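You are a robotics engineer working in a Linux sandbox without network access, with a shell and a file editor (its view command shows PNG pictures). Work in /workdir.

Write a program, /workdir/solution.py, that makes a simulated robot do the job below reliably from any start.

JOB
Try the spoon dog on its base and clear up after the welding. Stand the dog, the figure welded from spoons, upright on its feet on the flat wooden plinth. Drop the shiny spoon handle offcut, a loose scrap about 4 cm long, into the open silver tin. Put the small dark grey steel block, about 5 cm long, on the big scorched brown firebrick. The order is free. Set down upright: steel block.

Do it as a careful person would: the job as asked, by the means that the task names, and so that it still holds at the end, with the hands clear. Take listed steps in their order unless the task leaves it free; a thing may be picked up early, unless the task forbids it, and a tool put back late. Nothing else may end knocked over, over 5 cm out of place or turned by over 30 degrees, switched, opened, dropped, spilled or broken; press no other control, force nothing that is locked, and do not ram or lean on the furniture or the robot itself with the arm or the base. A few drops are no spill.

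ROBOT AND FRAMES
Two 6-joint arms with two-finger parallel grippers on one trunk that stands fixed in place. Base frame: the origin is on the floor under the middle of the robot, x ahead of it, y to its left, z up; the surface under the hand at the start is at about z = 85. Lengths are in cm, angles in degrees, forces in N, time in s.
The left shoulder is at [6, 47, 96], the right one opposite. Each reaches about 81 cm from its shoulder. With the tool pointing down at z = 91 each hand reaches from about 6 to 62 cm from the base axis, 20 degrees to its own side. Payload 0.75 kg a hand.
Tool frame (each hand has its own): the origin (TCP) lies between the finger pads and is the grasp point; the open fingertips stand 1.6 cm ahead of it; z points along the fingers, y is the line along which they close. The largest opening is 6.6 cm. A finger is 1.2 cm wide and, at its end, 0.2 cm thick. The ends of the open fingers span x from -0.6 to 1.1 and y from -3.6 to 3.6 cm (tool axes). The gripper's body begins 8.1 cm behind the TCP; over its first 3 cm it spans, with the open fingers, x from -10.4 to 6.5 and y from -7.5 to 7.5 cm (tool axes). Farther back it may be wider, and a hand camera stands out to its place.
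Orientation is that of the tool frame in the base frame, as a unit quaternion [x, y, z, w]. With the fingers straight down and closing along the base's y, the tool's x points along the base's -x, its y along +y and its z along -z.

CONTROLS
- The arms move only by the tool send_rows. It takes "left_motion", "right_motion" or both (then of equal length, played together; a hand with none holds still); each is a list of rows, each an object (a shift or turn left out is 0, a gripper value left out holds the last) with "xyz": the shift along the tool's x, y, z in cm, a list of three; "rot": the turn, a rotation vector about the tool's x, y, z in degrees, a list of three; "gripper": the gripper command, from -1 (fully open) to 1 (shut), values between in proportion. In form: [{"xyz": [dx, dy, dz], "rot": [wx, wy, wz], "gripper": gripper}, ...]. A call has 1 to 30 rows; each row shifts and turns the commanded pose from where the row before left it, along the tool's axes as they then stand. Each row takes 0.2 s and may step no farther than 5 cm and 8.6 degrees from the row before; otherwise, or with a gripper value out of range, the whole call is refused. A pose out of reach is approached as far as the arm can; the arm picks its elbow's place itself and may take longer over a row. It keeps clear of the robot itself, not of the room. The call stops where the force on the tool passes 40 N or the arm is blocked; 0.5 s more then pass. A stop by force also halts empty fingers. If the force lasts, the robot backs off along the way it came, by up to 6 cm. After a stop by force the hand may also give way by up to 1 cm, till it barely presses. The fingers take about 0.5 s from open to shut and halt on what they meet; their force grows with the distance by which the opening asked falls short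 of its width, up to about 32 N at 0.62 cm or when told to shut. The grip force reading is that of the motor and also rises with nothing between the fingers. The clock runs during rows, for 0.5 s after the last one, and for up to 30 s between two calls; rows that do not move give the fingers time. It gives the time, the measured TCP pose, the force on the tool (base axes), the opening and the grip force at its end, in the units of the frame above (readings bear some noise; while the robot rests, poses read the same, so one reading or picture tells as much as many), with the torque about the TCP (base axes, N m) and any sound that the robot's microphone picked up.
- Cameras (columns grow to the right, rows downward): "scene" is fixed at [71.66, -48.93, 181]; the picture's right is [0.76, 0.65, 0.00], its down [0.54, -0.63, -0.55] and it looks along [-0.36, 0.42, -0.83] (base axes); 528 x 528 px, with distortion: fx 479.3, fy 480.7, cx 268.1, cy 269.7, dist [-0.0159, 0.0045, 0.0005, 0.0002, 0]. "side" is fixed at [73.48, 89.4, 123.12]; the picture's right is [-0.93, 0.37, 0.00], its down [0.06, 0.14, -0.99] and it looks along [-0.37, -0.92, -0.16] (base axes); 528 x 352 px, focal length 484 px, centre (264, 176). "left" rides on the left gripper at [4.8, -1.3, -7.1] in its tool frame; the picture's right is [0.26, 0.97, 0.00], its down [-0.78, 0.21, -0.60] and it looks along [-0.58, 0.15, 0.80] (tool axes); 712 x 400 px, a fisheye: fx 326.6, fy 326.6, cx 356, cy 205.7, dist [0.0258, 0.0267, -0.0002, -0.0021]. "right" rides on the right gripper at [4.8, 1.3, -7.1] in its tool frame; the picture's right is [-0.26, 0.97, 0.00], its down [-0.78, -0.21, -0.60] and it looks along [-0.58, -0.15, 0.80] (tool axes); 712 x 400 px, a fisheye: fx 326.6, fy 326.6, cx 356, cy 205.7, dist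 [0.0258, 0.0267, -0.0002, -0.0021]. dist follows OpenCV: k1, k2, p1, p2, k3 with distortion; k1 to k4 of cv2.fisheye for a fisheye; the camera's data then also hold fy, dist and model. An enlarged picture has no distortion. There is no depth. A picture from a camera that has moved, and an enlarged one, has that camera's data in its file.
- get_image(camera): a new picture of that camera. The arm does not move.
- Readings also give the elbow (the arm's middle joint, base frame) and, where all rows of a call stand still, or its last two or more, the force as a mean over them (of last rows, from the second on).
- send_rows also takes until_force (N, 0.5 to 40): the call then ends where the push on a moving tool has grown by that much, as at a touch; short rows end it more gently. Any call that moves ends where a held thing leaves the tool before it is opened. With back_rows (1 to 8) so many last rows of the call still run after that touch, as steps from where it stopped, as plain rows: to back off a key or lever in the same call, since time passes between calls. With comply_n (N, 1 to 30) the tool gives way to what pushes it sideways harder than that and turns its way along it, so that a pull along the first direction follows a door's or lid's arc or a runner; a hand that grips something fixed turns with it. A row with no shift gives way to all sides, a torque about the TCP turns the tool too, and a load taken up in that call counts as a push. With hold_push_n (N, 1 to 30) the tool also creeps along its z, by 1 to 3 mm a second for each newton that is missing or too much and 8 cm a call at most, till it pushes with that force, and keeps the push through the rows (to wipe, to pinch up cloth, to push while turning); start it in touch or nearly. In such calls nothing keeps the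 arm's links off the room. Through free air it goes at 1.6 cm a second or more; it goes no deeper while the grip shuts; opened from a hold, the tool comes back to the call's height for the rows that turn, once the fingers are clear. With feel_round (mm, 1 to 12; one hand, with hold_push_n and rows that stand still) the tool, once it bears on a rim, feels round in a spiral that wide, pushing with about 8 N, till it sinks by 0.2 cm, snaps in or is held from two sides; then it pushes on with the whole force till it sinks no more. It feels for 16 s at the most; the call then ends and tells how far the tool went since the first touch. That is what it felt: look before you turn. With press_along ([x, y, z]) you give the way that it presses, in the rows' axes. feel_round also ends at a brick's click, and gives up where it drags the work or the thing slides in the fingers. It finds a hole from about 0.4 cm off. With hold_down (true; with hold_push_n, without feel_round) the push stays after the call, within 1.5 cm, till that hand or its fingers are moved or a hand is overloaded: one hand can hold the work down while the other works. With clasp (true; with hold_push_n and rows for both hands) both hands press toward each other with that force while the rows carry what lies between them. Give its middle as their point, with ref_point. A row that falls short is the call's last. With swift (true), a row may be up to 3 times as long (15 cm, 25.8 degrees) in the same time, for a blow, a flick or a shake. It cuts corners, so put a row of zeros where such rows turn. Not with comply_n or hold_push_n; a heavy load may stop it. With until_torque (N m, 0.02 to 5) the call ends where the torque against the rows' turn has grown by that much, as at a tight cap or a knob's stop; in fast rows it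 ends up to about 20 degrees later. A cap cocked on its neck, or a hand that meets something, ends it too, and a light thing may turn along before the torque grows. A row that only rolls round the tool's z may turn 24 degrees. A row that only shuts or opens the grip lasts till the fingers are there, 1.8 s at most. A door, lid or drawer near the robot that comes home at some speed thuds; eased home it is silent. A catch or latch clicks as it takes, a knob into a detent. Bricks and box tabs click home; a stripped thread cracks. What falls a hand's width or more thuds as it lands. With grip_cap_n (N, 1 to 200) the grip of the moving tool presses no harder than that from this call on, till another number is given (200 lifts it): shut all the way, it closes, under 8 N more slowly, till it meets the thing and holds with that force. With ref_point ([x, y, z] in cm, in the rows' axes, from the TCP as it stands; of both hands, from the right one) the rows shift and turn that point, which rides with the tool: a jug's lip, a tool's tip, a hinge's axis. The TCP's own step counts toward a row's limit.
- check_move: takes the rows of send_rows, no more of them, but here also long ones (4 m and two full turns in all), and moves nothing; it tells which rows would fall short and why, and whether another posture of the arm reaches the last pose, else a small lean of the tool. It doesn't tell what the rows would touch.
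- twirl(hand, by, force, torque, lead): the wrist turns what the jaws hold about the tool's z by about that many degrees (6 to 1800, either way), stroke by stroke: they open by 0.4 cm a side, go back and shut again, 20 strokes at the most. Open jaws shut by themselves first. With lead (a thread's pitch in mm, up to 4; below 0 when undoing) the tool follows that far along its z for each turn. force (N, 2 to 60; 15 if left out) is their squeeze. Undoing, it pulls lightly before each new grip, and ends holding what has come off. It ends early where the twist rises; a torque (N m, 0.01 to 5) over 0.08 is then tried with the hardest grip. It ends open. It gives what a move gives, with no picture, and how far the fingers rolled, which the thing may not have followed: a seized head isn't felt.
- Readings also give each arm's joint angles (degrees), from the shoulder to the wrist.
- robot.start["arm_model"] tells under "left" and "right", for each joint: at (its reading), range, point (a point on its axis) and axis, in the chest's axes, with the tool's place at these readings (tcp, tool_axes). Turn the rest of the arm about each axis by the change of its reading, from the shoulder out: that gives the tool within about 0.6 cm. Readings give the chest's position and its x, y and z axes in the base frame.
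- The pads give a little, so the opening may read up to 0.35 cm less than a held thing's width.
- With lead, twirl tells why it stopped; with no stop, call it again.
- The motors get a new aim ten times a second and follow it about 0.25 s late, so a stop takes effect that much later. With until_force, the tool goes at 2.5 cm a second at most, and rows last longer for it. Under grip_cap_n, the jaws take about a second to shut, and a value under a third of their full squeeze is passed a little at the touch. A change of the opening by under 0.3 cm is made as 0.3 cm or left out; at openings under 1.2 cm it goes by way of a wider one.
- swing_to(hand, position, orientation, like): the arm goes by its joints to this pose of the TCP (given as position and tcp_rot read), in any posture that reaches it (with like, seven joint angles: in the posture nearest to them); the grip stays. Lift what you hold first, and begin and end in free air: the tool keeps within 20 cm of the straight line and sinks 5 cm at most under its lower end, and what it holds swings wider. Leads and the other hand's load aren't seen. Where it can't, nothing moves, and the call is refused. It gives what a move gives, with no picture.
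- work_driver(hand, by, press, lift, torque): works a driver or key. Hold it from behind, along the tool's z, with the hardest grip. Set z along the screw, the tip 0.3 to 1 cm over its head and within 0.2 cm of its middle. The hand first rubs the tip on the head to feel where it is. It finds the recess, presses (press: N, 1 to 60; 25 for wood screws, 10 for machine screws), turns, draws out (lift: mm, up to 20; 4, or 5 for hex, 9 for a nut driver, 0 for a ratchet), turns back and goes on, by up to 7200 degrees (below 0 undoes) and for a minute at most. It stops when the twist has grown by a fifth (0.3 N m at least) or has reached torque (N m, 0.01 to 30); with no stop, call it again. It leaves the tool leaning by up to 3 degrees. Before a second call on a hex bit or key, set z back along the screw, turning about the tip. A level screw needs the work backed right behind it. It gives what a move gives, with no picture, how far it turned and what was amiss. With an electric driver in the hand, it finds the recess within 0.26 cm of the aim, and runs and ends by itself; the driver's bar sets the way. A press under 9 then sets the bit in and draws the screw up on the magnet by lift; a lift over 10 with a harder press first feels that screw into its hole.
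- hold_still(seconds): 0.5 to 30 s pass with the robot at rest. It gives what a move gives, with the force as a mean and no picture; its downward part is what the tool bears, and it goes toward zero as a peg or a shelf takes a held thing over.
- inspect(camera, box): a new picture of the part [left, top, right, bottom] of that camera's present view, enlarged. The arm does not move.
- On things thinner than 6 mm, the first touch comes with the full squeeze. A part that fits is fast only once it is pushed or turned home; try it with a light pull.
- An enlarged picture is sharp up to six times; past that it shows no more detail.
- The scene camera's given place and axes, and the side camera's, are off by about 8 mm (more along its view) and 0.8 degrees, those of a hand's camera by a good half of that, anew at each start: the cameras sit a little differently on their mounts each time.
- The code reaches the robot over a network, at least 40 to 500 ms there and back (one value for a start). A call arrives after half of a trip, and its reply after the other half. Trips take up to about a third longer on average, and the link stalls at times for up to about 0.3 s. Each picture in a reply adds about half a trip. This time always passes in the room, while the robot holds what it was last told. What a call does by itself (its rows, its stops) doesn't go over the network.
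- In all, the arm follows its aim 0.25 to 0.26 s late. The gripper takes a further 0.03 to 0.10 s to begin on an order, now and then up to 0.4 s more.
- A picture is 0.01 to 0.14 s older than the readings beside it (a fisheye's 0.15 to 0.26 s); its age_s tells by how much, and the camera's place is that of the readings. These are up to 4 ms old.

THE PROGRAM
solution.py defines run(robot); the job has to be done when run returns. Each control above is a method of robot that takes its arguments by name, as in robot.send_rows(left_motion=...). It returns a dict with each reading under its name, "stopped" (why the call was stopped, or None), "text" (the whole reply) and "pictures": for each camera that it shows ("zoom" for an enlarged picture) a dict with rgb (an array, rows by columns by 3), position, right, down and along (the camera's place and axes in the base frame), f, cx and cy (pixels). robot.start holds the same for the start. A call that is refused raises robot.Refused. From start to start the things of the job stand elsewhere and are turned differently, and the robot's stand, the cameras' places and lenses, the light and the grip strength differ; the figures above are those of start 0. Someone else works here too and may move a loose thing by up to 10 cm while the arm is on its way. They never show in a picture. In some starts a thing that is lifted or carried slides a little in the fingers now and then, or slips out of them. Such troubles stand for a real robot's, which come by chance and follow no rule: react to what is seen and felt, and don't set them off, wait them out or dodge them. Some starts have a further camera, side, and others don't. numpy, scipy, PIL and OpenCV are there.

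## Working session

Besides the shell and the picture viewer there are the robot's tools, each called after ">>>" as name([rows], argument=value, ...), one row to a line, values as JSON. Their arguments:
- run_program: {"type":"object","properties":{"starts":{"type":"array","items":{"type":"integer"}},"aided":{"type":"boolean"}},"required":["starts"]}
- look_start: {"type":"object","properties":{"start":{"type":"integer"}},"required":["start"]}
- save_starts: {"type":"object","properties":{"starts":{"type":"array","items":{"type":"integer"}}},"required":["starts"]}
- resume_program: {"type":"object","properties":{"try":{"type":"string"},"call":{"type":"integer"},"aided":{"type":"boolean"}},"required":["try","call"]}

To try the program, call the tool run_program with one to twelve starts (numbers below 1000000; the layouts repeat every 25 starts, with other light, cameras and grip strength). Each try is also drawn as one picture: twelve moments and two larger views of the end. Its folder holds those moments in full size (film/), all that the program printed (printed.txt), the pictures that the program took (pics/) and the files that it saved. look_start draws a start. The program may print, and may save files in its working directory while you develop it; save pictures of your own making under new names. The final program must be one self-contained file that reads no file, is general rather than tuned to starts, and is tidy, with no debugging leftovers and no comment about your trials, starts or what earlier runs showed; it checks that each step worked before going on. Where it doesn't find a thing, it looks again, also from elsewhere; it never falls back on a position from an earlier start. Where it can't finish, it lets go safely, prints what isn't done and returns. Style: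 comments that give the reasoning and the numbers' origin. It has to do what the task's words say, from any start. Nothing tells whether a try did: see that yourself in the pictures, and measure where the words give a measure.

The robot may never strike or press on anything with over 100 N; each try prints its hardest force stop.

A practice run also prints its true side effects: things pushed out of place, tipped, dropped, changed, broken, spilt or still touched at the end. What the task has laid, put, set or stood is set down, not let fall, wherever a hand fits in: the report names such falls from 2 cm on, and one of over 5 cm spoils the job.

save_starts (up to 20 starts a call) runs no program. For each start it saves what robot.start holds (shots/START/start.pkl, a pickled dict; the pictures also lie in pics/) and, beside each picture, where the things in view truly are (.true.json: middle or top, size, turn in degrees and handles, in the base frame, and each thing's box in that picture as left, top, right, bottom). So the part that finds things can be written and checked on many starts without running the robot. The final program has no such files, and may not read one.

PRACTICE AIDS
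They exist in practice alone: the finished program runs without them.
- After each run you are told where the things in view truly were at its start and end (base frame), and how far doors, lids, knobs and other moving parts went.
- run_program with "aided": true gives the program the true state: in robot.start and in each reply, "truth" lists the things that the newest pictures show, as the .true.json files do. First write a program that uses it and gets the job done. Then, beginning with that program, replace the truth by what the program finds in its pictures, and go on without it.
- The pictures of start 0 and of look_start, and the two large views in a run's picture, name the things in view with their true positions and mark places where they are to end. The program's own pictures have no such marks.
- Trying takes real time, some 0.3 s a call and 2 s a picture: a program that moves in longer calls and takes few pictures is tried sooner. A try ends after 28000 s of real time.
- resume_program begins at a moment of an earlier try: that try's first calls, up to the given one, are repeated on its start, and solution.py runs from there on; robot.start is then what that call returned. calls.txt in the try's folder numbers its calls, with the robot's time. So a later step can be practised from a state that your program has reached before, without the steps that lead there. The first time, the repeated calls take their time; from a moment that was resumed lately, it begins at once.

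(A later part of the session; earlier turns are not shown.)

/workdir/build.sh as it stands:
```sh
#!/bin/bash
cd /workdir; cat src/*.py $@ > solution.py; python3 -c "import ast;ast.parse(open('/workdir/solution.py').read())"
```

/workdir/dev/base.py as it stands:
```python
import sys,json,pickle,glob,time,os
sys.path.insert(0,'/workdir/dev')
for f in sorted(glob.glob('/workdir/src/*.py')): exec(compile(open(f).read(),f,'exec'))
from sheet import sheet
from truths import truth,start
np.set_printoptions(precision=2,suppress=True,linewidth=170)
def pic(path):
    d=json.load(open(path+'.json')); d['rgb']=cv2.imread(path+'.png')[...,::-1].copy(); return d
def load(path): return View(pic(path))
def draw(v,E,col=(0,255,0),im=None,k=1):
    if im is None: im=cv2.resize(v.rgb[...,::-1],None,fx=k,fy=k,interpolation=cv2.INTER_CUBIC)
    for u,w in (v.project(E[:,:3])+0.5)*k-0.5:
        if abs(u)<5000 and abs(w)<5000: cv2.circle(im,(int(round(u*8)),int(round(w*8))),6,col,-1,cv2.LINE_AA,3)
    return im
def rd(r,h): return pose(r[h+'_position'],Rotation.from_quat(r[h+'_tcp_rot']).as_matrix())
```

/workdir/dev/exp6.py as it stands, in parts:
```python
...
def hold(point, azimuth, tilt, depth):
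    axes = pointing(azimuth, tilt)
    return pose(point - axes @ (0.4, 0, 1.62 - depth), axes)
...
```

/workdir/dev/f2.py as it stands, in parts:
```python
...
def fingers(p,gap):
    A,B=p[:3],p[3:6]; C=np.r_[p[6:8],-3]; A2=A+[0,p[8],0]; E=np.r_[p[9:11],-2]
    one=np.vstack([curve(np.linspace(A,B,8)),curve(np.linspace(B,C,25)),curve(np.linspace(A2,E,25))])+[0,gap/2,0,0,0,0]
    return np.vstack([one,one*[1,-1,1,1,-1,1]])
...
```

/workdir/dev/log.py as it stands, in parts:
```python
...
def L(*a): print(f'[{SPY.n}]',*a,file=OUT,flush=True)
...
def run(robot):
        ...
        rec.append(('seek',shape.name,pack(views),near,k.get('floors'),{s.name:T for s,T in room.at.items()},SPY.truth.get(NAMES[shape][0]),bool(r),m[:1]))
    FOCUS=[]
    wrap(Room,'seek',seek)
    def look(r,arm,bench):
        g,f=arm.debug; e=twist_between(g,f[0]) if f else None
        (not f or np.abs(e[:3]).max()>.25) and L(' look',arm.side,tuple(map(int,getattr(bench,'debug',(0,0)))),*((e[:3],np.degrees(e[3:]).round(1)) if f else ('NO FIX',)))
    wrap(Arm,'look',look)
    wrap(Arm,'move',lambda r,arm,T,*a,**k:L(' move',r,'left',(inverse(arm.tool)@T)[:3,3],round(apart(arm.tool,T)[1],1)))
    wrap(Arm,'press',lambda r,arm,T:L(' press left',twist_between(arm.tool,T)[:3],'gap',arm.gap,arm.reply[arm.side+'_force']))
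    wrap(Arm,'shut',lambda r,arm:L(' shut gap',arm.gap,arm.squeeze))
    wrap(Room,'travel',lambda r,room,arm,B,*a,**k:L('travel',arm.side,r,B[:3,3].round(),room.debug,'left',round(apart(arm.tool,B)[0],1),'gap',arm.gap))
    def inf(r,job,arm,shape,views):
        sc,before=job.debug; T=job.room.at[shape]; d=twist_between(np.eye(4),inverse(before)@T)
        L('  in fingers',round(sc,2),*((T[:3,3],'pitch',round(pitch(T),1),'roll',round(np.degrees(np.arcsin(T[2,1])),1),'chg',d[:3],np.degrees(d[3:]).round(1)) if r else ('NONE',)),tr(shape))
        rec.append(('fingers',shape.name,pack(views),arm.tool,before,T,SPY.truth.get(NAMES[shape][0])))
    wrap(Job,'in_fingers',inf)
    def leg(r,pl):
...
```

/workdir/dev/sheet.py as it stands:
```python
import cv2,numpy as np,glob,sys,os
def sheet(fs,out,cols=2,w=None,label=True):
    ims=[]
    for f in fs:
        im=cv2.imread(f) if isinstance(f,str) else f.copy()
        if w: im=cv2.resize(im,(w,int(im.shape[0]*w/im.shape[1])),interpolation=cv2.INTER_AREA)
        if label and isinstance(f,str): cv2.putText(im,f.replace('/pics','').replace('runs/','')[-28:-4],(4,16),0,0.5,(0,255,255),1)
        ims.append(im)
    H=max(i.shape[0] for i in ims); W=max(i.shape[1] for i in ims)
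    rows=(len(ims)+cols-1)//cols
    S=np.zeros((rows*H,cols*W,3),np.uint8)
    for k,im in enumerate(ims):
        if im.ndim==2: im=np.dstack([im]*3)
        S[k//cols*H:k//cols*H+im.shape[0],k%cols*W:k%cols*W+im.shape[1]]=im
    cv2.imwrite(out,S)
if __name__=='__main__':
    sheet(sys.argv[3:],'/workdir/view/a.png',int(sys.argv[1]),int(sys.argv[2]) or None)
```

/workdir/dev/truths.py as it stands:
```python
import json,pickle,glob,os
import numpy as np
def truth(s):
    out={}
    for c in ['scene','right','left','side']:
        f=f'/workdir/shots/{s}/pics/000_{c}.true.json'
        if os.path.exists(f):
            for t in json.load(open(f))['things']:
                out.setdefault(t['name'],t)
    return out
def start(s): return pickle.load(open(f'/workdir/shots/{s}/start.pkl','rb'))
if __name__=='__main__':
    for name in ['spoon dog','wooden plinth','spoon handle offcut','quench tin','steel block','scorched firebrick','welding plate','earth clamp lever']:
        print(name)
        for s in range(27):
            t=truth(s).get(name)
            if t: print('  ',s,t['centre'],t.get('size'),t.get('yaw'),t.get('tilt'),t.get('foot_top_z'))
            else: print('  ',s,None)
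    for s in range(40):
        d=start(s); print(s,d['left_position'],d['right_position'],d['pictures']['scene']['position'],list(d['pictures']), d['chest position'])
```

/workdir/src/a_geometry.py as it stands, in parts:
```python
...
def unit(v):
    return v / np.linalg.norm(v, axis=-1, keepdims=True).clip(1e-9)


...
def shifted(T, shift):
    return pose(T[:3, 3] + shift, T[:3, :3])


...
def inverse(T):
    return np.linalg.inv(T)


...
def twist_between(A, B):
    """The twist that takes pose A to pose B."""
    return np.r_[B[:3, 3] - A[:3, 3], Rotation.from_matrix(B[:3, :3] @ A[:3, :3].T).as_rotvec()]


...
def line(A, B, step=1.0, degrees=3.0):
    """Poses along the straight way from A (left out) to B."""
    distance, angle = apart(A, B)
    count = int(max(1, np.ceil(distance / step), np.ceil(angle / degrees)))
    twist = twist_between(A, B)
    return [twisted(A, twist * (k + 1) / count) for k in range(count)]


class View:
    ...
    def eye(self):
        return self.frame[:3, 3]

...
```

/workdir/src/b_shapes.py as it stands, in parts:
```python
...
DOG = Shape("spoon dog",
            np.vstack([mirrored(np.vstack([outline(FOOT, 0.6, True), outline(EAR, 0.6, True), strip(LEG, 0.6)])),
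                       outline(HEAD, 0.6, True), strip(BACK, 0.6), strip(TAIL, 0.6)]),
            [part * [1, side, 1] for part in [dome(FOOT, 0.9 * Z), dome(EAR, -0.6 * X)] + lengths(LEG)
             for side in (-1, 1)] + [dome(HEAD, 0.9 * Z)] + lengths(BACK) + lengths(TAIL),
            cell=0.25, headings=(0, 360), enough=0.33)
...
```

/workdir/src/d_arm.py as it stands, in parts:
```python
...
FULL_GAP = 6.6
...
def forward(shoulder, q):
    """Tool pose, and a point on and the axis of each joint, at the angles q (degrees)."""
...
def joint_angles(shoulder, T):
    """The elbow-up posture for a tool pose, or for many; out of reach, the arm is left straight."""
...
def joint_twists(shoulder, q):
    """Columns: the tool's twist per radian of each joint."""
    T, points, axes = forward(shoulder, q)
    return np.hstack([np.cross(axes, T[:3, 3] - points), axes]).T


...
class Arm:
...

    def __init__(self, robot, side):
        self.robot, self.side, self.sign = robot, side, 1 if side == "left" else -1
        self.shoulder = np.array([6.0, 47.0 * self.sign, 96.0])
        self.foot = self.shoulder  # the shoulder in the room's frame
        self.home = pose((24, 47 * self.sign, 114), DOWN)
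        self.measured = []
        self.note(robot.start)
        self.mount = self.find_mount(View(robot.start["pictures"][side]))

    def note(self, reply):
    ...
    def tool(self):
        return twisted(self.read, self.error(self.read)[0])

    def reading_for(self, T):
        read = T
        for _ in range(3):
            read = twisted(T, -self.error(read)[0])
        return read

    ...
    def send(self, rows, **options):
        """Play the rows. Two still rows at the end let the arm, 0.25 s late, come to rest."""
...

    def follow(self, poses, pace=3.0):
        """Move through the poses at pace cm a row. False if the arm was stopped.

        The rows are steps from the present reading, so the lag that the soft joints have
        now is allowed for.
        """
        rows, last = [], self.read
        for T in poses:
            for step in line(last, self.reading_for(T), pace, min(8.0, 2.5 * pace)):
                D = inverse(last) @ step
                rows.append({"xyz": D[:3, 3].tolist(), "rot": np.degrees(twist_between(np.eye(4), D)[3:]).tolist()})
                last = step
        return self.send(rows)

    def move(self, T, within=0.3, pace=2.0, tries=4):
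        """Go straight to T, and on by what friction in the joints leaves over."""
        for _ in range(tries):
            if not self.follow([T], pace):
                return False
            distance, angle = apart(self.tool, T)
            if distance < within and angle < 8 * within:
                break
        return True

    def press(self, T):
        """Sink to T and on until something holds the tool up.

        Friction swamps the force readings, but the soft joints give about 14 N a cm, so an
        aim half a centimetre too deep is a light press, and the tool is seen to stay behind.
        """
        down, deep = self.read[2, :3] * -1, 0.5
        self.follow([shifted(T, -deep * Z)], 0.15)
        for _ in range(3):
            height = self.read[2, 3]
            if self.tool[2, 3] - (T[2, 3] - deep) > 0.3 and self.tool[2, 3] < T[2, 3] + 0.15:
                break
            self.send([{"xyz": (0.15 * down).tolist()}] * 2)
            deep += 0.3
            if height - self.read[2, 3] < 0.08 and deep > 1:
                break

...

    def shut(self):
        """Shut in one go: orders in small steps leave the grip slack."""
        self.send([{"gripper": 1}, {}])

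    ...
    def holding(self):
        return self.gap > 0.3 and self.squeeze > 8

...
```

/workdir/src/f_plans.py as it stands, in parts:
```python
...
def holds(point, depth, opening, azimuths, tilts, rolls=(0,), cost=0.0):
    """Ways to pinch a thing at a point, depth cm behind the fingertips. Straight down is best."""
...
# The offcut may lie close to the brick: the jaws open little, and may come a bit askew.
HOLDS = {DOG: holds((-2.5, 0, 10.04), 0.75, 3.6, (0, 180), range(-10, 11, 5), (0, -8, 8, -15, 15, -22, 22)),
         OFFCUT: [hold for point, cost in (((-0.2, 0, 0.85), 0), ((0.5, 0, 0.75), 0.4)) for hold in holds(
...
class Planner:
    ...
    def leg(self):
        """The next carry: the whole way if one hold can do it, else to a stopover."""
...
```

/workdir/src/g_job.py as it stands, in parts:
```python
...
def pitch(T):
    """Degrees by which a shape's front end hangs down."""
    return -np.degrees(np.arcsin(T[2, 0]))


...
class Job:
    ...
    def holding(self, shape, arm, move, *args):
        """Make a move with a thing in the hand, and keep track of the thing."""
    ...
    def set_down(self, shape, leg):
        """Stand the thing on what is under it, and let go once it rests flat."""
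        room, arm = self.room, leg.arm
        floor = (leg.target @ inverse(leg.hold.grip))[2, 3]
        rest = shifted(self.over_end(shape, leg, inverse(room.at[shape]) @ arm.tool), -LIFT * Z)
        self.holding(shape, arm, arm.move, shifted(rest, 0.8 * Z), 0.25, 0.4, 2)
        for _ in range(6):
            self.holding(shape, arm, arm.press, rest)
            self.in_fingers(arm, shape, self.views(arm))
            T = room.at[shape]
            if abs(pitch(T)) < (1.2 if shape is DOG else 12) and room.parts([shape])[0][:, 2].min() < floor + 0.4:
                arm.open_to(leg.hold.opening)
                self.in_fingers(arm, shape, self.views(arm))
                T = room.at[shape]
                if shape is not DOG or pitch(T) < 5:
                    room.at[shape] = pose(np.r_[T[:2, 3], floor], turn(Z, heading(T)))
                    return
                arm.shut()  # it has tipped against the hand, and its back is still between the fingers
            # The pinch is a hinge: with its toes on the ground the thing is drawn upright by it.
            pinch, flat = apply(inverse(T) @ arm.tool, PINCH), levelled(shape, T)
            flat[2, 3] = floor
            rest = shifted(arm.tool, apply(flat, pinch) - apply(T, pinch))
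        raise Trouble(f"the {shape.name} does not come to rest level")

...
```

View /workdir/view/a.png

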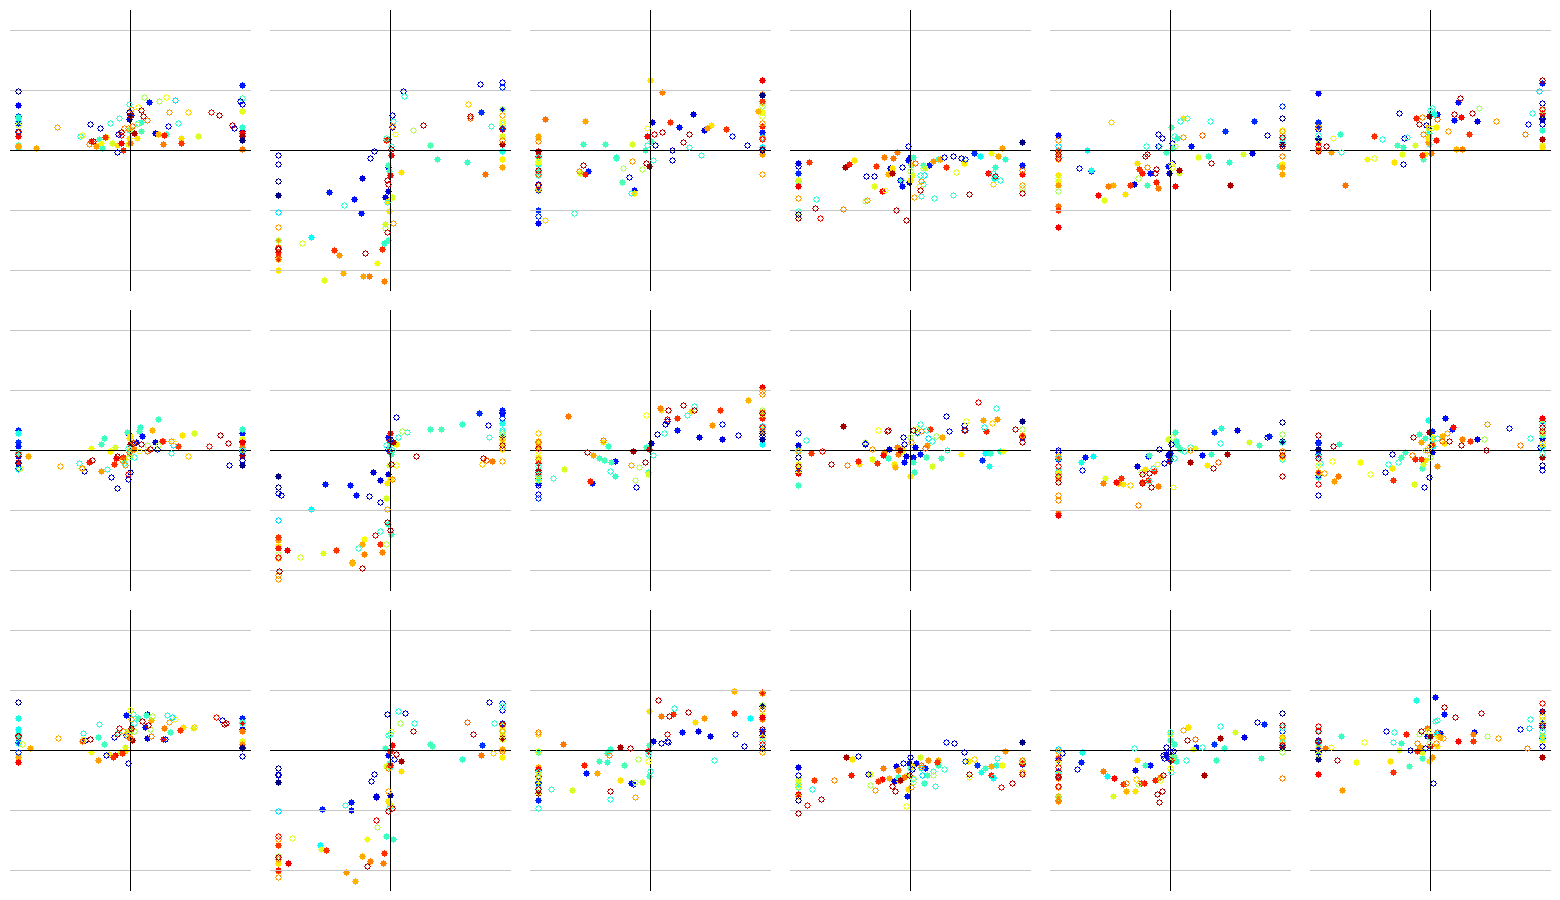

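```bash
cd /workdir && cat > dev/lag2.py <<'E'
exec(open('/workdir/dev/base.py').read())
S=[]
def levers(sh,q):
    T,P,A=forward(sh,q); com=T[:3,3]-9*T[:3,2]; out=unit(np.cross(A[1],Z))
    return np.array([0,(P[3]-P[1])@out,(com-P[2])@out,0,(com-P[3])@out,0])
for st in (0,4,17):
    data=pickle.load(open(f'/workdir/runs/019_start{st}/lag.pkl','rb'))
    for side in ('left','right'):
        sh=np.array([6,47 if side=='left' else -47,96.]); prev=None; way=np.zeros(6)
        for d in data:
            if d[0]!=side: continue
            Q=joint_angles(sh,d[1]); qr=joint_angles(sh,d[2])
            if prev is not None:
                way=prev['way'].copy(); Qs=np.vstack([prev['qc'],Q])
                for dq in np.diff(Qs,axis=0): way=np.clip(way+dq/np.array([.15,.8,.35,.15,.3,.15]),-1,1)
            cur=dict(qc=Q[-1],qr=qr,way=way,lev=levers(sh,qr),J=joint_twists(sh,qr),st=st,side=side)
            if prev is not None and prev['way'].any(): S.append((prev,cur))
            prev=cur
pred=np.zeros((len(S),6)); act=pred.copy()
for j in range(6):
    F=lambda s:np.array([s['way'][j],s['way'][j]*s['lev'][j]/50,s['lev'][j]/50])
    A=np.array([F(c)-F(p) for p,c in S]); y=np.array([(c['qc']-c['qr']-p['qc']+p['qr'])[j] for p,c in S])
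    x=np.linalg.lstsq(A,y,rcond=None)[0]; pred[:,j]=A@x; act[:,j]=y
    print(j,x,'rms',y.std().round(2),(y-A@x).std().round(2),[np.linalg.lstsq(A[m][:,:1],y[m],rcond=None)[0].round(2)[0] for m in [np.array([c['st']==st and c['side']==sd for p,c in S]) for st in (0,4,17) for sd in ('left','right')]])
for nm,e in (('raw',act),('model',act-pred)):
    t=np.array([c['J']@np.radians(x) for (p,c),x in zip(S,e)]); print(nm,t[:,:3].std(0),np.abs(t[:,:3]).max(0))
E
python3 dev/lag2.py
```

```text
0 [0.12 0.   0.  ] rms 0.24 0.17 [np.float64(0.1), np.float64(0.16), np.float64(0.11), np.float64(0.14), np.float64(0.13), np.float64(0.1)]
1 [ 0.26  0.8  -1.68] rms 1.01 0.2 [np.float64(0.77), np.float64(0.85), np.float64(0.77), np.float64(0.81), np.float64(0.8), np.float64(0.81)]
2 [ 0.42 -0.06 -0.08] rms 0.6 0.33 [np.float64(0.4), np.float64(0.34), np.float64(0.31), np.float64(0.41), np.float64(0.45), np.float64(0.38)]
3 [0.15 0.   0.  ] rms 0.29 0.22 [np.float64(0.11), np.float64(0.21), np.float64(0.16), np.float64(0.12), np.float64(0.14), np.float64(0.17)]
4 [ 0.24 -0.57 -2.76] rms 0.41 0.28 [np.float64(0.26), np.float64(0.2), np.float64(0.21), np.float64(0.19), np.float64(0.28), np.float64(0.26)]
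5 [0.19 0.   0.  ] rms 0.39 0.27 [np.float64(0.17), np.float64(0.23), np.float64(0.24), np.float64(0.19), np.float64(0.2), np.float64(0.13)]
raw [0.33 0.18 0.61] [0.76 0.54 1.6 ]
model [0.08 0.08 0.15] [0.28 0.26 0.57]
```

```bash
cd /workdir && python3 - <<'E'
s=open('src/d_arm.py').read()
a=s.index('    def follow('); b=s.index('    def move(')
s=s[:a]+'''    def aim(self, q):
        """The pose to order so that the joints, moving their present ways, stop at the angles q."""
        reach = np.hypot(*(forward(self.shoulder, q)[1][3] - self.shoulder)[:2])
        return forward(self.shoulder, q + self.ways * (self.STICK + reach * self.STICK_MORE) - reach * self.SAG)[0]

    def follow(self, poses, pace=3.0, behind=0.0):
        """Move through the poses at pace cm a row. False if the arm was stopped.

        Rows are steps of the ordered pose, which is ahead of the tool by what the joints
        stick and sag, and lower by behind if the tool is pressing on something.
        """
        read, rows = shifted(self.read, -behind * Z), []
        q = joint_angles(self.shoulder, read)
        order = self.aim(q)
        for T in poses:
            for read in line(read, self.reading_for(T), pace, min(7.0, 2.5 * pace)):
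                q, before = joint_angles(self.shoulder, read), q
                self.ways = np.clip(self.ways + (q - before) / 0.04, -1, 1)
                for step in line(order, self.aim(q), 4.9, 8.4):
                    twist, order = twist_between(np.eye(4), inverse(order) @ step), step
                    rows.append({"xyz": twist[:3].tolist(), "rot": np.degrees(twist[3:]).tolist()})
        self.behind = 0.0
        return self.send(rows)

'''+s[b:]
a=s.index('    def press('); b=s.index('    def shut(')
s=s[:a]+'''    def press(self, T, force):
        """Go to T, and sink on from there until the tool bears on something with that force.

        Friction swamps the force readings, but the soft joints are a spring: 14 N a cm at
        45 cm from the shoulder, stiffer nearer in. So the force shows as staying behind.
        """
        depth = max(0.3, force / 14 * (np.hypot(*(T[:3, 3] - self.foot)[:2]) / 45) ** 2)
        for _ in range(3):
            self.follow([shifted(T, -depth * Z)], 0.15, self.behind)
            short = self.tool[2, 3] - T[2, 3]
            self.behind = max(0, short + depth)
            if short > -0.25 * depth:
                break
            T = shifted(T, short * Z)

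    def open_to(self, gap):
        self.send([{"gripper": float(np.clip(1 - 2 * gap / FULL_GAP, -1, 1))}, {}], grip_cap_n=200)
        self.behind = 0.0

    def ease(self):
        """Slacken the grip, so that the sprung arm slides down the thing instead of flicking it."""
        self.send([{"gripper": 1}, {}, {}], grip_cap_n=3)

'''+s[b:]
s=s.replace('''
    def __init__(self, robot, side):''','''    # Degrees by which each joint stays behind its order, fitted to small moves to and fro and
    # cut by a tenth against overshoot. The shoulder's share, and its sag, grow per cm of reach.
    STICK = np.array([0.1, 0.23, 0.34, 0.12, 0.2, 0.15])
    STICK_MORE, SAG = np.outer([0.0145, 0.033], np.eye(6)[1])

    def __init__(self, robot, side):''')
s=s.replace('''        self.measured = []
''','''        self.measured = []
        self.ways = np.zeros(6)  # the sense in which each joint last moved
        self.behind = 0.0
''')
open('src/d_arm.py','w').write(s)
s=open('src/f_plans.py').read()
s=s.replace("(0, -8, 8, -15, 15, -22, 22)","(0, -6, 6, -12, 12)").replace("holds((-2.5, 0, 10.04)","holds((-2.7, 0, 10.06)")
open('src/f_plans.py','w').write(s)
s=open('src/g_job.py').read()
s=s.replace("self.holding(shape, arm, arm.press, rest)","self.holding(shape, arm, arm.press, rest, 9 if shape is DOG else 4)")
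s=s.replace('''                arm.open_to(leg.hold.opening)
                self.in_fingers''','''                arm.ease()
                arm.open_to(leg.hold.opening)
                self.in_fingers''')
open('src/g_job.py','w').write(s)
s=open('dev/log.py').read()
s=s.replace("lambda r,arm,T:L(' press left',twist_between(arm.tool,T)[:3],","lambda r,arm,T,f:L(' press left',twist_between(arm.tool,T)[:3],'behind',round(arm.behind,2),")
open('dev/log.py','w').write(s)
E
cd dev; (S=DOG python3 p3.py $(seq 0 12) > /tmp/a.txt 2>&1 &  S=DOG python3 p3.py $(seq 13 24) > /tmp/b.txt 2>&1; wait); cat /tmp/a.txt /tmp/b.txt | sed 's/  */ /g' | cut -d'|' -f1,3 | sed 's/n dog//; s/az -0//' | awk '{if($1!=p)printf "\n"; p=$1; printf "%s;", $0}'
```

```text
 0  r  roll 0 tilt -0 c0.0 -> 0s | 5/8.0 z102 n13 0s ;
 1  l  roll -6 tilt -0 c1.4 RL 3s | 5/8.0 z99 n9 0s ; 1  r  roll 12 tilt 5 c0.8 -> 0s | 5/8.0 z102 n10 0s ;
 2  l  roll -6 tilt -0 c0.7 RL 5s | 5/8.0 z99 n7 0s ; 2  r  roll 0 tilt 5 c0.2 -> 0s | 5/8.0 z102 n11 0s ;
 3  r  roll 0 tilt -0 c0.0 -> 0s | 5/8.0 z102 n16 0s ;
 4  l  roll 0 tilt -0 c1.1 RL 4s | 5/8.0 z99 n13 0s ; 4  r  roll 6 tilt -0 c0.4 -> 0s | 5/8.0 z102 n9 0s ;
 5  l  roll -12 tilt 5 c1.1 RL 5s | 5/8.0 z99 n6 0s ; 5  r  roll 0 tilt -0 c0.1 -> 1s | 5/8.0 z102 n11 0s ;
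 6  l  roll -6 tilt -0 c0.8 RL 5s | 5/8.0 z99 n6 0s ; 6  r  roll 6 tilt 5 c0.4 -> 0s | 5/8.0 z102 n11 0s ;
 7  l  roll -12 tilt 10 c3.0 RL 2s | 5/8.0 z99 n9 0s ; 7  r  roll 12 tilt 5 c0.9 -> 0s | 5/8.0 z102 n6 0s ;
 8  r  roll 12 tilt 5 c0.8 -> 0s | 5/8.0 z102 n12 0s ;
 9  l  roll 0 tilt -0 c1.8 RL 4s | 5/8.0 z99 n34 0s ; 9  r  roll -6 tilt -0 c0.9 -> 1s | 5/8.0 z102 n12 0s ;
10  l  roll 0 tilt -0 c1.2 RL 3s | 5/8.0 z99 n16 0s ;10  r  roll 6 tilt -0 c0.4 -> 0s | 5/8.0 z102 n10 0s ;
11  l  roll -12 tilt 5 c1.2 -> 0s | 5/8.0 z102 n13 0s ;
12  r  roll 0 tilt -0 c0.0 -> 1s | 5/8.0 z102 n15 0s ;
13  r  roll 0 tilt -0 c0.1 -> 0s | 5/8.0 z102 n15 0s ;
14  l  roll -6 tilt 5 c1.8 RL 4s | 5/8.0 z99 n10 0s ;14  r  roll 6 tilt 5 c0.5 -> 0s | 5/8.0 z102 n7 0s ;
15  l  roll -6 tilt -0 c0.7 RL 4s | 5/8.0 z99 n7 0s ;15  r  roll 0 tilt 5 c0.1 -> 0s | 5/8.0 z102 n11 0s ;
16  r  roll 0 tilt -0 c0.0 -> 0s | 5/8.0 z102 n13 0s ;
17  r  roll 0 tilt -0 c0.0 -> 0s | 5/8.0 z102 n14 0s ;
18  l  roll 0 tilt -0 c0.9 RL 4s | 5/8.0 z99 n10 0s ;18  r  roll 6 tilt -0 c0.3 -> 0s | 5/8.0 z102 n8 0s ;
19  r  roll 0 tilt -0 c0.0 -> 1s | 5/8.0 z102 n13 0s ;
20  l  roll -6 tilt -0 c0.7 RL 5s | 5/8.0 z99 n7 0s ;20  r  roll 0 tilt 5 c0.1 -> 0s | 5/8.0 z102 n12 0s ;
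21  r  roll 0 tilt -0 c0.1 -> 0s | 5/8.0 z102 n12 0s ;
22  l  roll -12 tilt 5 c2.2 -> 0s | 5/8.0 z102 n14 0s ;
23  l  roll -6 tilt -0 c0.7 RL 5s | 5/8.0 z99 n7 0s ;23  r  roll 0 tilt 5 c0.1 -> 0s | 5/8.0 z102 n11 0s ;
24  l  roll -12 tilt 5 c1.1 RL 5s | 5/8.0 z99 n6 0s ;24  r  roll 0 tilt -0 c0.1 -> 0s | 5/8.0 z102 n12 0s ;
```

```bash
cd /workdir && sed -i 's/return self.gap > 0.3 and self.squeeze > 8/return self.gap > 0.12 and self.squeeze > 8/' src/d_arm.py && ./build.sh dev/log.py && cat > dev/sum.sh <<'E'
#!/bin/bash
# compact digest of runs: dev/sum.sh 020
for d in /workdir/runs/$1_start*; do echo "== $(basename $d)"; sed 's/  */ /g' $d/out.txt | grep -E "${2:-PLAN|TROUBLE|STOP|NO FIX|False|NONE|Error|Traceback|end t|fingers.*pitch.*tilt ([2-9]|[1-9][0-9]+)$}" | grep -v "fingers 0\.[01].* NONE.*85\.[0-9]" | cut -c1-${3:-150} | head -${4:-30}; done
E
chmod +x dev/sum.sh
```

```text
(no output)
```

>>> run_program(starts=[4,1,7,9,13,8], aided=true)

```text
start 4: the program ran to its end; ended at 712 s after 294 calls; force stops 1, the hardest at 40 N; side effects: none; picture: runs/020_start4/film.png
truly, at the start (base frame, cm): spoon dog middle [43.6, 12.8, 96.2], turned -152.0 degrees; wooden plinth middle [38.0, -7.9, 88.2], turned -176.0 degrees; spoon handle offcut middle [30.4, 34.5, 87.5], turned -112.0 degrees; quench tin middle [71.6, 14.7, 90.7], turned 132.0 degrees; steel block middle [27.5, 18.1, 88.2], turned -8.0 degrees; scorched firebrick middle [41.9, 31.8, 88.5], turned -90.0 degrees; lamp arm middle [51.0, -55.4, 120.1], turned to 0.0 degrees (shut 0.0, open 35.0); earth clamp lever middle [26.3, 45.0, 89.8], turned to -1.0 degrees (shut 0.0, open 22.0); bent spoon leg middle [37.6, 54.5, 91.1], turned -110.0 degrees; earth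 clamp middle [26.3, 44.6, 86.2], turned -90.0 degrees; lamp button middle [48.6, -56.2, 86.6], slid to -0.0 (shut 0.0, open 0.4); bent spoon leg middle [32.9, 61.7, 91.1], turned -80.0 degrees; pliers middle [49.8, 51.1, 85.8], turned 90.0 degrees; welding plate middle [38.8, 9.7, 86.0], turned -90.0 degrees; broken firebrick middle [59.9, 46.0, 86.5], turned -90.0 degrees
truly, at the end (base frame, cm): spoon dog middle [37.3, 3.9, 92.4], turned 173.0 degrees; wooden plinth middle [38.0, -8.4, 88.2], turned -175.0 degrees; spoon handle offcut middle [69.2, 13.6, 85.9], turned 134.0 degrees; quench tin middle [71.6, 14.7, 90.7], turned 132.0 degrees; steel block middle [43.8, 32.5, 91.1], turned 14.0 degrees; scorched firebrick middle [41.9, 31.8, 88.5], turned -90.0 degrees; earth clamp lever middle [26.3, 45.0, 89.8], turned to -1.0 degrees (shut 0.0, open 22.0); earth clamp middle [26.3, 44.5, 86.2], turned -90.0 degrees; lamp arm middle [51.0, -55.4, 120.1], turned to 0.0 degrees (shut 0.0, open 35.0); bent spoon leg middle [37.6, 54.5, 91.1], turned -110.0 degrees; bent spoon leg middle [32.9, 61.7, 91.1], turned -80.0 degrees; lamp button middle [48.6, -56.2, 86.6], slid to -0.0 (shut 0.0, open 0.4); pliers middle [49.8, 51.1, 85.8], turned 90.0 degrees; teaspoon middle [31.5, 76.0, 85.4], turned -90.0 degrees; teaspoon middle [39.9, 73.5, 85.4], turned -93.0 degrees; teaspoon middle [44.6, 73.0, 85.4], turned -86.0 degrees
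truly, parts that move: lamp arm turns from 0 (shut) to 35 (open) degrees: 0 at the start, 0 to 0 on the way, 0 at the end; earth clamp lever turns from 0 (shut) to 22 (open) degrees: -1 at the start, -1 to -1 on the way, -1 at the end; lamp button slides from 0 (shut) to 4 (open) mm: -0 at the start, -0 to -0 on the way, -0 at the end; tape hook slides from 0 (shut) to 70 (open) mm: -0 at the start, -0 to -0 on the way, -0 at the end
the spoon dog does not come to rest level
the spoon dog is not where it should be
the spoon dog is nowhere to be seen
the steel block is not where it was
the spoon dog is not where it should be
the spoon dog is nowhere to be seen
spoon dog to the plinth: NOT done
steel block to the firebrick: done
offcut to the tin: done

start 1: the program ran to its end; ended at 249 s after 134 calls; force stops 0; side effects: none; picture: runs/020_start1/film.png
truly, at the start (base frame, cm): spoon dog middle [48.6, 12.8, 96.2], turned -152.0 degrees; wooden plinth middle [43.1, -11.9, 88.2], turned 17.0 degrees; spoon handle offcut middle [35.4, 34.5, 87.5], turned -112.0 degrees; quench tin middle [72.6, 13.8, 90.7], turned -92.0 degrees; steel block middle [31.3, 9.8, 88.2], turned 129.0 degrees; scorched firebrick middle [46.9, 31.8, 88.5], turned -90.0 degrees; lamp arm middle [56.0, -55.4, 120.1], turned to 0.0 degrees (shut 0.0, open 35.0); earth clamp lever middle [31.3, 45.0, 89.8], turned to -1.0 degrees (shut 0.0, open 22.0); lamp head middle [28.8, -41.7, 149.3], turned to 0.0 degrees (shut 0.0, open 60.0); earth clamp middle [31.3, 44.6, 86.2], turned -90.0 degrees; welding plate middle [43.8, 9.7, 86.0], turned -90.0 degrees; bent spoon leg middle [42.6, 54.5, 91.1], turned -110.0 degrees; lamp button middle [53.6, -56.2, 86.6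], slid to -0.0 (shut 0.0, open 0.4); bent spoon leg middle [37.9, 61.7, 91.1], turned -80.0 degrees; pliers middle [54.8, 51.1, 85.8], turned 90.0 degrees
truly, at the end (base frame, cm): spoon dog middle [42.9, -11.9, 98.7], turned -161.0 degrees; wooden plinth middle [43.1, -11.9, 88.2], turned 17.0 degrees; spoon handle offcut middle [72.3, 16.3, 85.9], turned -172.0 degrees; quench tin middle [72.6, 13.8, 90.7], turned -92.0 degrees; steel block middle [46.7, 26.6, 91.1], turned 153.0 degrees; scorched firebrick middle [45.1, 26.8, 88.5], turned -87.0 degrees; earth clamp lever middle [31.3, 45.0, 89.8], turned to -1.0 degrees (shut 0.0, open 22.0); earth clamp middle [31.3, 44.5, 86.2], turned -90.0 degrees; bent spoon leg middle [42.6, 54.5, 91.1], turned -110.0 degrees; bent spoon leg middle [37.9, 61.7, 91.1], turned -80.0 degrees; lamp arm middle [56.0, -55.4, 120.1], turned to 0.0 degrees (shut 0.0, open 35.0); lamp head middle [28.8, -41.7, 149.3], turned to 0.0 degrees (shut 0.0, open 60.0); pliers middle [54.8, 51.1, 85.8], turned 90.0 degrees; lamp button middle [53.6, -56.2, 86.6], slid to -0.0 (shut 0.0, open 0.4); teaspoon middle [36.5, 76.0, 85.4], turned -90.0 degrees; teaspoon middle [44.9, 73.5, 85.4], turned -93.0 degrees
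truly, parts that move: lamp arm turns from 0 (shut) to 35 (open) degrees: 0 at the start, 0 to 0 on the way, 0 at the end; earth clamp lever turns from 0 (shut) to 22 (open) degrees: -1 at the start, -1 to -1 on the way, -1 at the end; lamp head turns from 0 (shut) to 60 (open) degrees: 0 at the start, 0 to 0 on the way, 0 at the end; lamp button slides from 0 (shut) to 4 (open) mm: -0 at the start, -0 to -0 on the way, -0 at the end; tape hook slides from 0 (shut) to 70 (open) mm: -0 at the start, -0 to -0 on the way, -0 at the end
the firebrick is not where it was
spoon dog to the plinth: done
steel block to the firebrick: done
offcut to the tin: done

start 7: the program ran to its end; ended at 944 s after 341 calls; force stops 0; side effects: spoon dog was dropped, not set down; spoon dog was let fall 8 cm into its place; picture: runs/020_start7/film.png
truly, at the start (base frame, cm): spoon dog middle [48.6, 7.8, 96.2], turned -152.0 degrees; wooden plinth middle [47.0, -11.1, 88.2], turned -179.0 degrees; spoon handle offcut middle [35.4, 29.5, 87.5], turned -112.0 degrees; quench tin middle [69.9, 15.4, 90.7], turned 94.0 degrees; steel block middle [30.5, 5.1, 88.2], turned -173.0 degrees; scorched firebrick middle [46.9, 26.8, 88.5], turned -90.0 degrees; lamp arm middle [56.0, -60.4, 120.1], turned to 0.0 degrees (shut 0.0, open 35.0); earth clamp lever middle [31.3, 40.0, 89.8], turned to -1.0 degrees (shut 0.0, open 22.0); lamp head middle [28.8, -46.7, 149.3], turned to 0.0 degrees (shut 0.0, open 60.0); earth clamp middle [31.3, 39.6, 86.2], turned -90.0 degrees; welding plate middle [43.8, 4.7, 86.0], turned -90.0 degrees; bent spoon leg middle [42.6, 49.5, 91.1], turned -110.0 degrees; lamp button middle [53.6, -61.2, 86.6], slid to -0.0 (shut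 0.0, open 0.4); bent spoon leg middle [37.9, 56.7, 91.1], turned -80.0 degrees
truly, at the end (base frame, cm): spoon dog middle [43.4, 0.3, 90.8], turned -165.0 degrees; wooden plinth middle [47.5, -11.6, 88.2], turned -179.0 degrees; spoon handle offcut middle [68.6, 15.6, 85.9], turned -32.0 degrees; quench tin middle [69.9, 15.3, 90.7], turned 94.0 degrees; steel block middle [30.5, 5.1, 88.2], turned -173.0 degrees; scorched firebrick middle [46.9, 26.8, 88.5], turned -90.0 degrees; earth clamp lever middle [31.3, 40.0, 89.8], turned to -1.0 degrees (shut 0.0, open 22.0); earth clamp middle [31.3, 39.6, 86.2], turned -90.0 degrees; bent spoon leg middle [37.9, 56.7, 91.1], turned -80.0 degrees; bent spoon leg middle [42.6, 49.5, 91.1], turned -110.0 degrees; lamp arm middle [56.0, -60.4, 120.1], turned to 0.0 degrees (shut 0.0, open 35.0); lamp head middle [28.8, -46.7, 149.3], turned to 0.0 degrees (shut 0.0, open 60.0); teaspoon middle [36.5, 71.0, 85.4], turned -90.0 degrees; teaspoon middle [44.9, 68.5, 85.4], turned -93.0 degrees; pliers middle [54.8, 46.1, 85.8], turned 90.0 degrees; lamp button middle [53.6, -61.2, 86.6], slid to -0.0 (shut 0.0, open 0.4)
truly, parts that move: lamp arm turns from 0 (shut) to 35 (open) degrees: 0 at the start, 0 to 0 on the way, 0 at the end; earth clamp lever turns from 0 (shut) to 22 (open) degrees: -1 at the start, -1 to -1 on the way, -1 at the end; lamp head turns from 0 (shut) to 60 (open) degrees: 0 at the start, 0 to 0 on the way, 0 at the end; lamp button slides from 0 (shut) to 4 (open) mm: -0 at the start, -0 to -0 on the way, -0 at the end; tape hook slides from 0 (shut) to 70 (open) mm: -0 at the start, -0 to -0 on the way, -0 at the end
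the spoon dog is not where it should be
the spoon dog is nowhere to be seen
the steel block is not where it should be
the steel block is not where it should be
the steel block is not where it should be
the steel block is not where it should be
the steel block is not where it should be
the steel block is not where it should be
the spoon dog is not where it should be
the spoon dog is nowhere to be seen
the steel block is not where it should be
the steel block is not where it should be
the steel block is not where it should be
the steel block is not where it should be
the steel block is not where it should be
the steel block is not where it should be
spoon dog to the plinth: NOT done
steel block to the firebrick: NOT done
offcut to the tin: done

start 9: the program ran to its end; ended at 816 s after 340 calls; force stops 0; side effects: spoon dog was let fall 4 cm into its place; picture: runs/020_start9/film.png
truly, at the start (base frame, cm): spoon dog middle [43.6, 12.8, 96.2], turned -152.0 degrees; wooden plinth middle [39.5, -8.3, 88.2], turned 166.0 degrees; spoon handle offcut middle [30.4, 34.5, 87.5], turned -112.0 degrees; quench tin middle [66.8, 12.7, 90.7], turned -82.0 degrees; steel block middle [25.5, 25.9, 88.2], turned 27.0 degrees; scorched firebrick middle [41.9, 31.8, 88.5], turned -90.0 degrees; lamp arm middle [51.0, -55.4, 120.1], turned to 0.0 degrees (shut 0.0, open 35.0); earth clamp lever middle [26.3, 45.0, 89.8], turned to -1.0 degrees (shut 0.0, open 22.0); earth clamp middle [26.3, 44.6, 86.2], turned -90.0 degrees; lamp head middle [23.8, -41.7, 149.3], turned to 0.0 degrees (shut 0.0, open 60.0); bent spoon leg middle [37.6, 54.5, 91.1], turned -110.0 degrees; lamp button middle [48.6, -56.2, 86.6], slid to -0.0 (shut 0.0, open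 0.4); welding plate middle [38.8, 9.7, 86.0], turned -90.0 degrees; bent spoon leg middle [32.9, 61.7, 91.1], turned -80.0 degrees; pliers middle [49.8, 51.1, 85.8], turned 90.0 degrees
truly, at the end (base frame, cm): spoon dog middle [43.3, 12.0, 90.8], turned -149.0 degrees; wooden plinth middle [39.2, -10.0, 88.2], turned 173.0 degrees; spoon handle offcut middle [65.2, 10.9, 85.9], turned -50.0 degrees; quench tin middle [66.9, 12.7, 90.7], turned -82.0 degrees; steel block middle [43.9, 32.4, 91.1], turned 59.0 degrees; scorched firebrick middle [41.9, 31.8, 88.5], turned -90.0 degrees; earth clamp lever middle [26.3, 45.0, 89.8], turned to -1.0 degrees (shut 0.0, open 22.0); earth clamp middle [26.3, 44.5, 86.2], turned -90.0 degrees; lamp arm middle [51.0, -55.4, 120.1], turned to 0.0 degrees (shut 0.0, open 35.0); bent spoon leg middle [37.6, 54.5, 91.1], turned -110.0 degrees; bent spoon leg middle [32.9, 61.7, 91.1], turned -80.0 degrees; lamp head middle [23.8, -41.7, 149.3], turned to 0.0 degrees (shut 0.0, open 60.0); lamp button middle [48.6, -56.2, 86.6], slid to -0.0 (shut 0.0, open 0.4); pliers middle [49.8, 51.1, 85.8], turned 90.0 degrees; teaspoon middle [31.5, 76.0, 85.4], turned -90.0 degrees; teaspoon middle [39.9, 73.5, 85.4], turned -93.0 degrees
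truly, parts that move: lamp arm turns from 0 (shut) to 35 (open) degrees: 0 at the start, 0 to 0 on the way, 0 at the end; earth clamp lever turns from 0 (shut) to 22 (open) degrees: -1 at the start, -1 to -1 on the way, -1 at the end; lamp head turns from 0 (shut) to 60 (open) degrees: 0 at the start, 0 to 0 on the way, 0 at the end; lamp button slides from 0 (shut) to 4 (open) mm: -0 at the start, -0 to -0 on the way, -0 at the end; tape hook slides from 0 (shut) to 70 (open) mm: -0 at the start, -0 to -0 on the way, -0 at the end
the spoon dog does not come to rest level
the spoon dog is not where it was
the spoon dog does not come to rest level
the spoon dog is not where it should be
the spoon dog is nowhere to be seen
the spoon dog is not where it should be
the spoon dog is nowhere to be seen
spoon dog to the plinth: NOT done
steel block to the firebrick: done
offcut to the tin: done

start 13: the program ran to its end; ended at 211 s after 110 calls; force stops 0; side effects: none; picture: runs/020_start13/film.png
truly, at the start (base frame, cm): spoon dog middle [43.6, -12.2, 96.2], turned -152.0 degrees; wooden plinth middle [36.6, -36.8, 88.2], turned 18.0 degrees; spoon handle offcut middle [30.4, 9.5, 87.5], turned -112.0 degrees; quench tin middle [70.1, -13.3, 90.7], turned -136.0 degrees; steel block middle [26.5, -14.3, 88.2], turned -42.0 degrees; scorched firebrick middle [41.9, 6.8, 88.5], turned -90.0 degrees; bent spoon leg middle [32.9, 36.7, 91.1], turned -80.0 degrees; teaspoon middle [31.5, 51.0, 85.4], turned -90.0 degrees; teaspoon middle [39.9, 48.5, 85.4], turned -93.0 degrees; welding plate middle [38.8, -15.3, 86.0], turned -90.0 degrees; bent spoon leg middle [37.6, 29.5, 91.1], turned -110.0 degrees; teaspoon middle [44.6, 48.0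, 85.4], turned -86.0 degrees; spoon handle middle [34.1, 62.5, 85.4], turned to 0.0 degrees (shut 0.0, open 90.0); spoon handle middle [39.2, 61.5, 85.4], turned to 0.0 degrees (shut 0.0, open 90.0); spoon handle middle [44.8, 61.5, 85.4], turned to 0.0 degrees (shut 0.0, open 90.0); earth clamp lever middle [26.3, 20.0, 89.8], turned to -1.0 degrees (shut 0.0, open 22.0)
truly, at the end (base frame, cm): spoon dog middle [36.4, -36.6, 98.7], turned -162.0 degrees; wooden plinth middle [36.6, -36.8, 88.2], turned 18.0 degrees; spoon handle offcut middle [70.3, -13.0, 85.9], turned -69.0 degrees; quench tin middle [70.1, -13.3, 90.7], turned -136.0 degrees; steel block middle [44.0, 6.3, 91.1], turned 166.0 degrees; scorched firebrick middle [41.9, 6.8, 88.5], turned -90.0 degrees; bent spoon leg middle [32.9, 36.7, 91.1], turned -80.0 degrees; teaspoon middle [31.5, 51.0, 85.4], turned -90.0 degrees; teaspoon middle [39.9, 48.5, 85.4], turned -93.0 degrees; bent spoon leg middle [37.6, 29.5, 91.1], turned -110.0 degrees; spoon handle middle [34.1, 62.5, 85.4], turned to 0.0 degrees (shut 0.0, open 90.0); teaspoon middle [44.6, 48.0, 85.4], turned -86.0 degrees; spoon handle middle [39.2, 61.5, 85.4], turned to 0.0 degrees (shut 0.0, open 90.0); earth clamp lever middle [26.3, 20.0, 89.8], turned to -1.0 degrees (shut 0.0, open 22.0); earth clamp middle [26.3, 19.6, 86.2], turned -90.0 degrees; lamp head middle [23.8, -66.7, 149.3], turned to 0.0 degrees (shut 0.0, open 60.0)
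truly, parts that move: spoon handle turns from 0 (shut) to 90 (open) degrees: 0 at the start, 0 to 0 on the way, 0 at the end; spoon handle turns from 0 (shut) to 90 (open) degrees: 0 at the start, 0 to 0 on the way, 0 at the end; spoon handle turns from 0 (shut) to 90 (open) degrees: 0 at the start, 0 to 0 on the way, 0 at the end; earth clamp lever turns from 0 (shut) to 22 (open) degrees: -1 at the start, -1 to -1 on the way, -1 at the end; lamp head turns from 0 (shut) to 60 (open) degrees: 0 at the start, 0 to 0 on the way, 0 at the end; lamp arm turns from 0 (shut) to 35 (open) degrees: 0 at the start, 0 to 0 on the way, 0 at the end; spoon handle turns from 0 (shut) to 90 (open) degrees: 0 at the start, 0 to 0 on the way, 0 at the end
spoon dog to the plinth: done
steel block to the firebrick: done
offcut to the tin: done

start 8: the program ran to its end; ended at 609 s after 209 calls; force stops 0; side effects: spoon dog was dropped, not set down; spoon dog was let fall 7 cm into its place; picture: runs/020_start8/film.png
truly, at the start (base frame, cm): spoon dog middle [43.6, -2.2, 96.2], turned -152.0 degrees; wooden plinth middle [41.0, -22.6, 88.2], turned 178.0 degrees; spoon handle offcut middle [30.4, 19.5, 87.5], turned -112.0 degrees; quench tin middle [66.0, -6.9, 90.7], turned -19.0 degrees; steel block middle [25.6, 3.8, 88.2], turned 96.0 degrees; scorched firebrick middle [41.9, 16.8, 88.5], turned -90.0 degrees; earth clamp lever middle [26.3, 30.0, 89.8], turned to -1.0 degrees (shut 0.0, open 22.0); welding plate middle [38.8, -5.3, 86.0], turned -90.0 degrees; earth clamp middle [26.3, 29.6, 86.2], turned -90.0 degrees; bent spoon leg middle [37.6, 39.5, 91.1], turned -110.0 degrees; bent spoon leg middle [32.9, 46.7, 91.1], turned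 -80.0 degrees; pliers middle [49.8, 36.1, 85.8], turned 90.0 degrees
truly, at the end (base frame, cm): spoon dog middle [41.2, -22.3, 92.5], turned -176.0 degrees; wooden plinth middle [41.0, -22.6, 88.2], turned 178.0 degrees; spoon handle offcut middle [66.0, -7.3, 85.9], turned 67.0 degrees; quench tin middle [66.0, -6.9, 90.7], turned -19.0 degrees; steel block middle [43.8, 17.2, 91.1], turned 120.0 degrees; scorched firebrick middle [41.9, 16.8, 88.5], turned -90.0 degrees; bent spoon leg middle [32.9, 46.7, 91.1], turned -80.0 degrees; bent spoon leg middle [37.6, 39.5, 91.1], turned -110.0 degrees; earth clamp lever middle [26.3, 30.0, 89.8], turned to -1.0 degrees (shut 0.0, open 22.0); earth clamp middle [26.3, 29.6, 86.2], turned -90.0 degrees; teaspoon middle [44.6, 58.0, 85.4], turned -86.0 degrees; lamp arm middle [51.0, -70.4, 120.1], turned to 0.0 degrees (shut 0.0, open 35.0); lamp head middle [23.8, -56.7, 149.3], turned to 0.0 degrees (shut 0.0, open 60.0); pliers middle [49.8, 36.1, 85.8], turned 90.0 degrees; torch trigger middle [54.6, 59.7, 86.4], slid to -0.0 (shut 0.0, open 0.5); welding torch middle [54.0, 58.6, 86.4], turned -90.0 degrees
truly, parts that move: earth clamp lever turns from 0 (shut) to 22 (open) degrees: -1 at the start, -1.1 to -1 on the way, -1 at the end; spoon handle turns from 0 (shut) to 90 (open) degrees: 0 at the start, 0 to 0 on the way, 0 at the end; lamp arm turns from 0 (shut) to 35 (open) degrees: 0 at the start, 0 to 0 on the way, 0 at the end; lamp head turns from 0 (shut) to 60 (open) degrees: 0 at the start, 0 to 0 on the way, 0 at the end; top bench drawer slides from 0 (shut) to 380 (open) mm: 0 at the start, 0 to 0 on the way, 0 at the end; spoon handle turns from 0 (shut) to 90 (open) degrees: 0 at the start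, 0 to 0 on the way, 0 at the end; spoon handle turns from 0 (shut) to 90 (open) degrees: 0 at the start, 0 to 0 on the way, 0 at the end; lamp button slides from 0 (shut) to 4 (open) mm: -0 at the start, -0 to -0 on the way, -0 at the end
the spoon dog is not where it should be
the spoon dog is nowhere to be seen
the spoon dog is not where it should be
the spoon dog is nowhere to be seen
spoon dog to the plinth: NOT done
steel block to the firebrick: done
offcut to the tin: done
```

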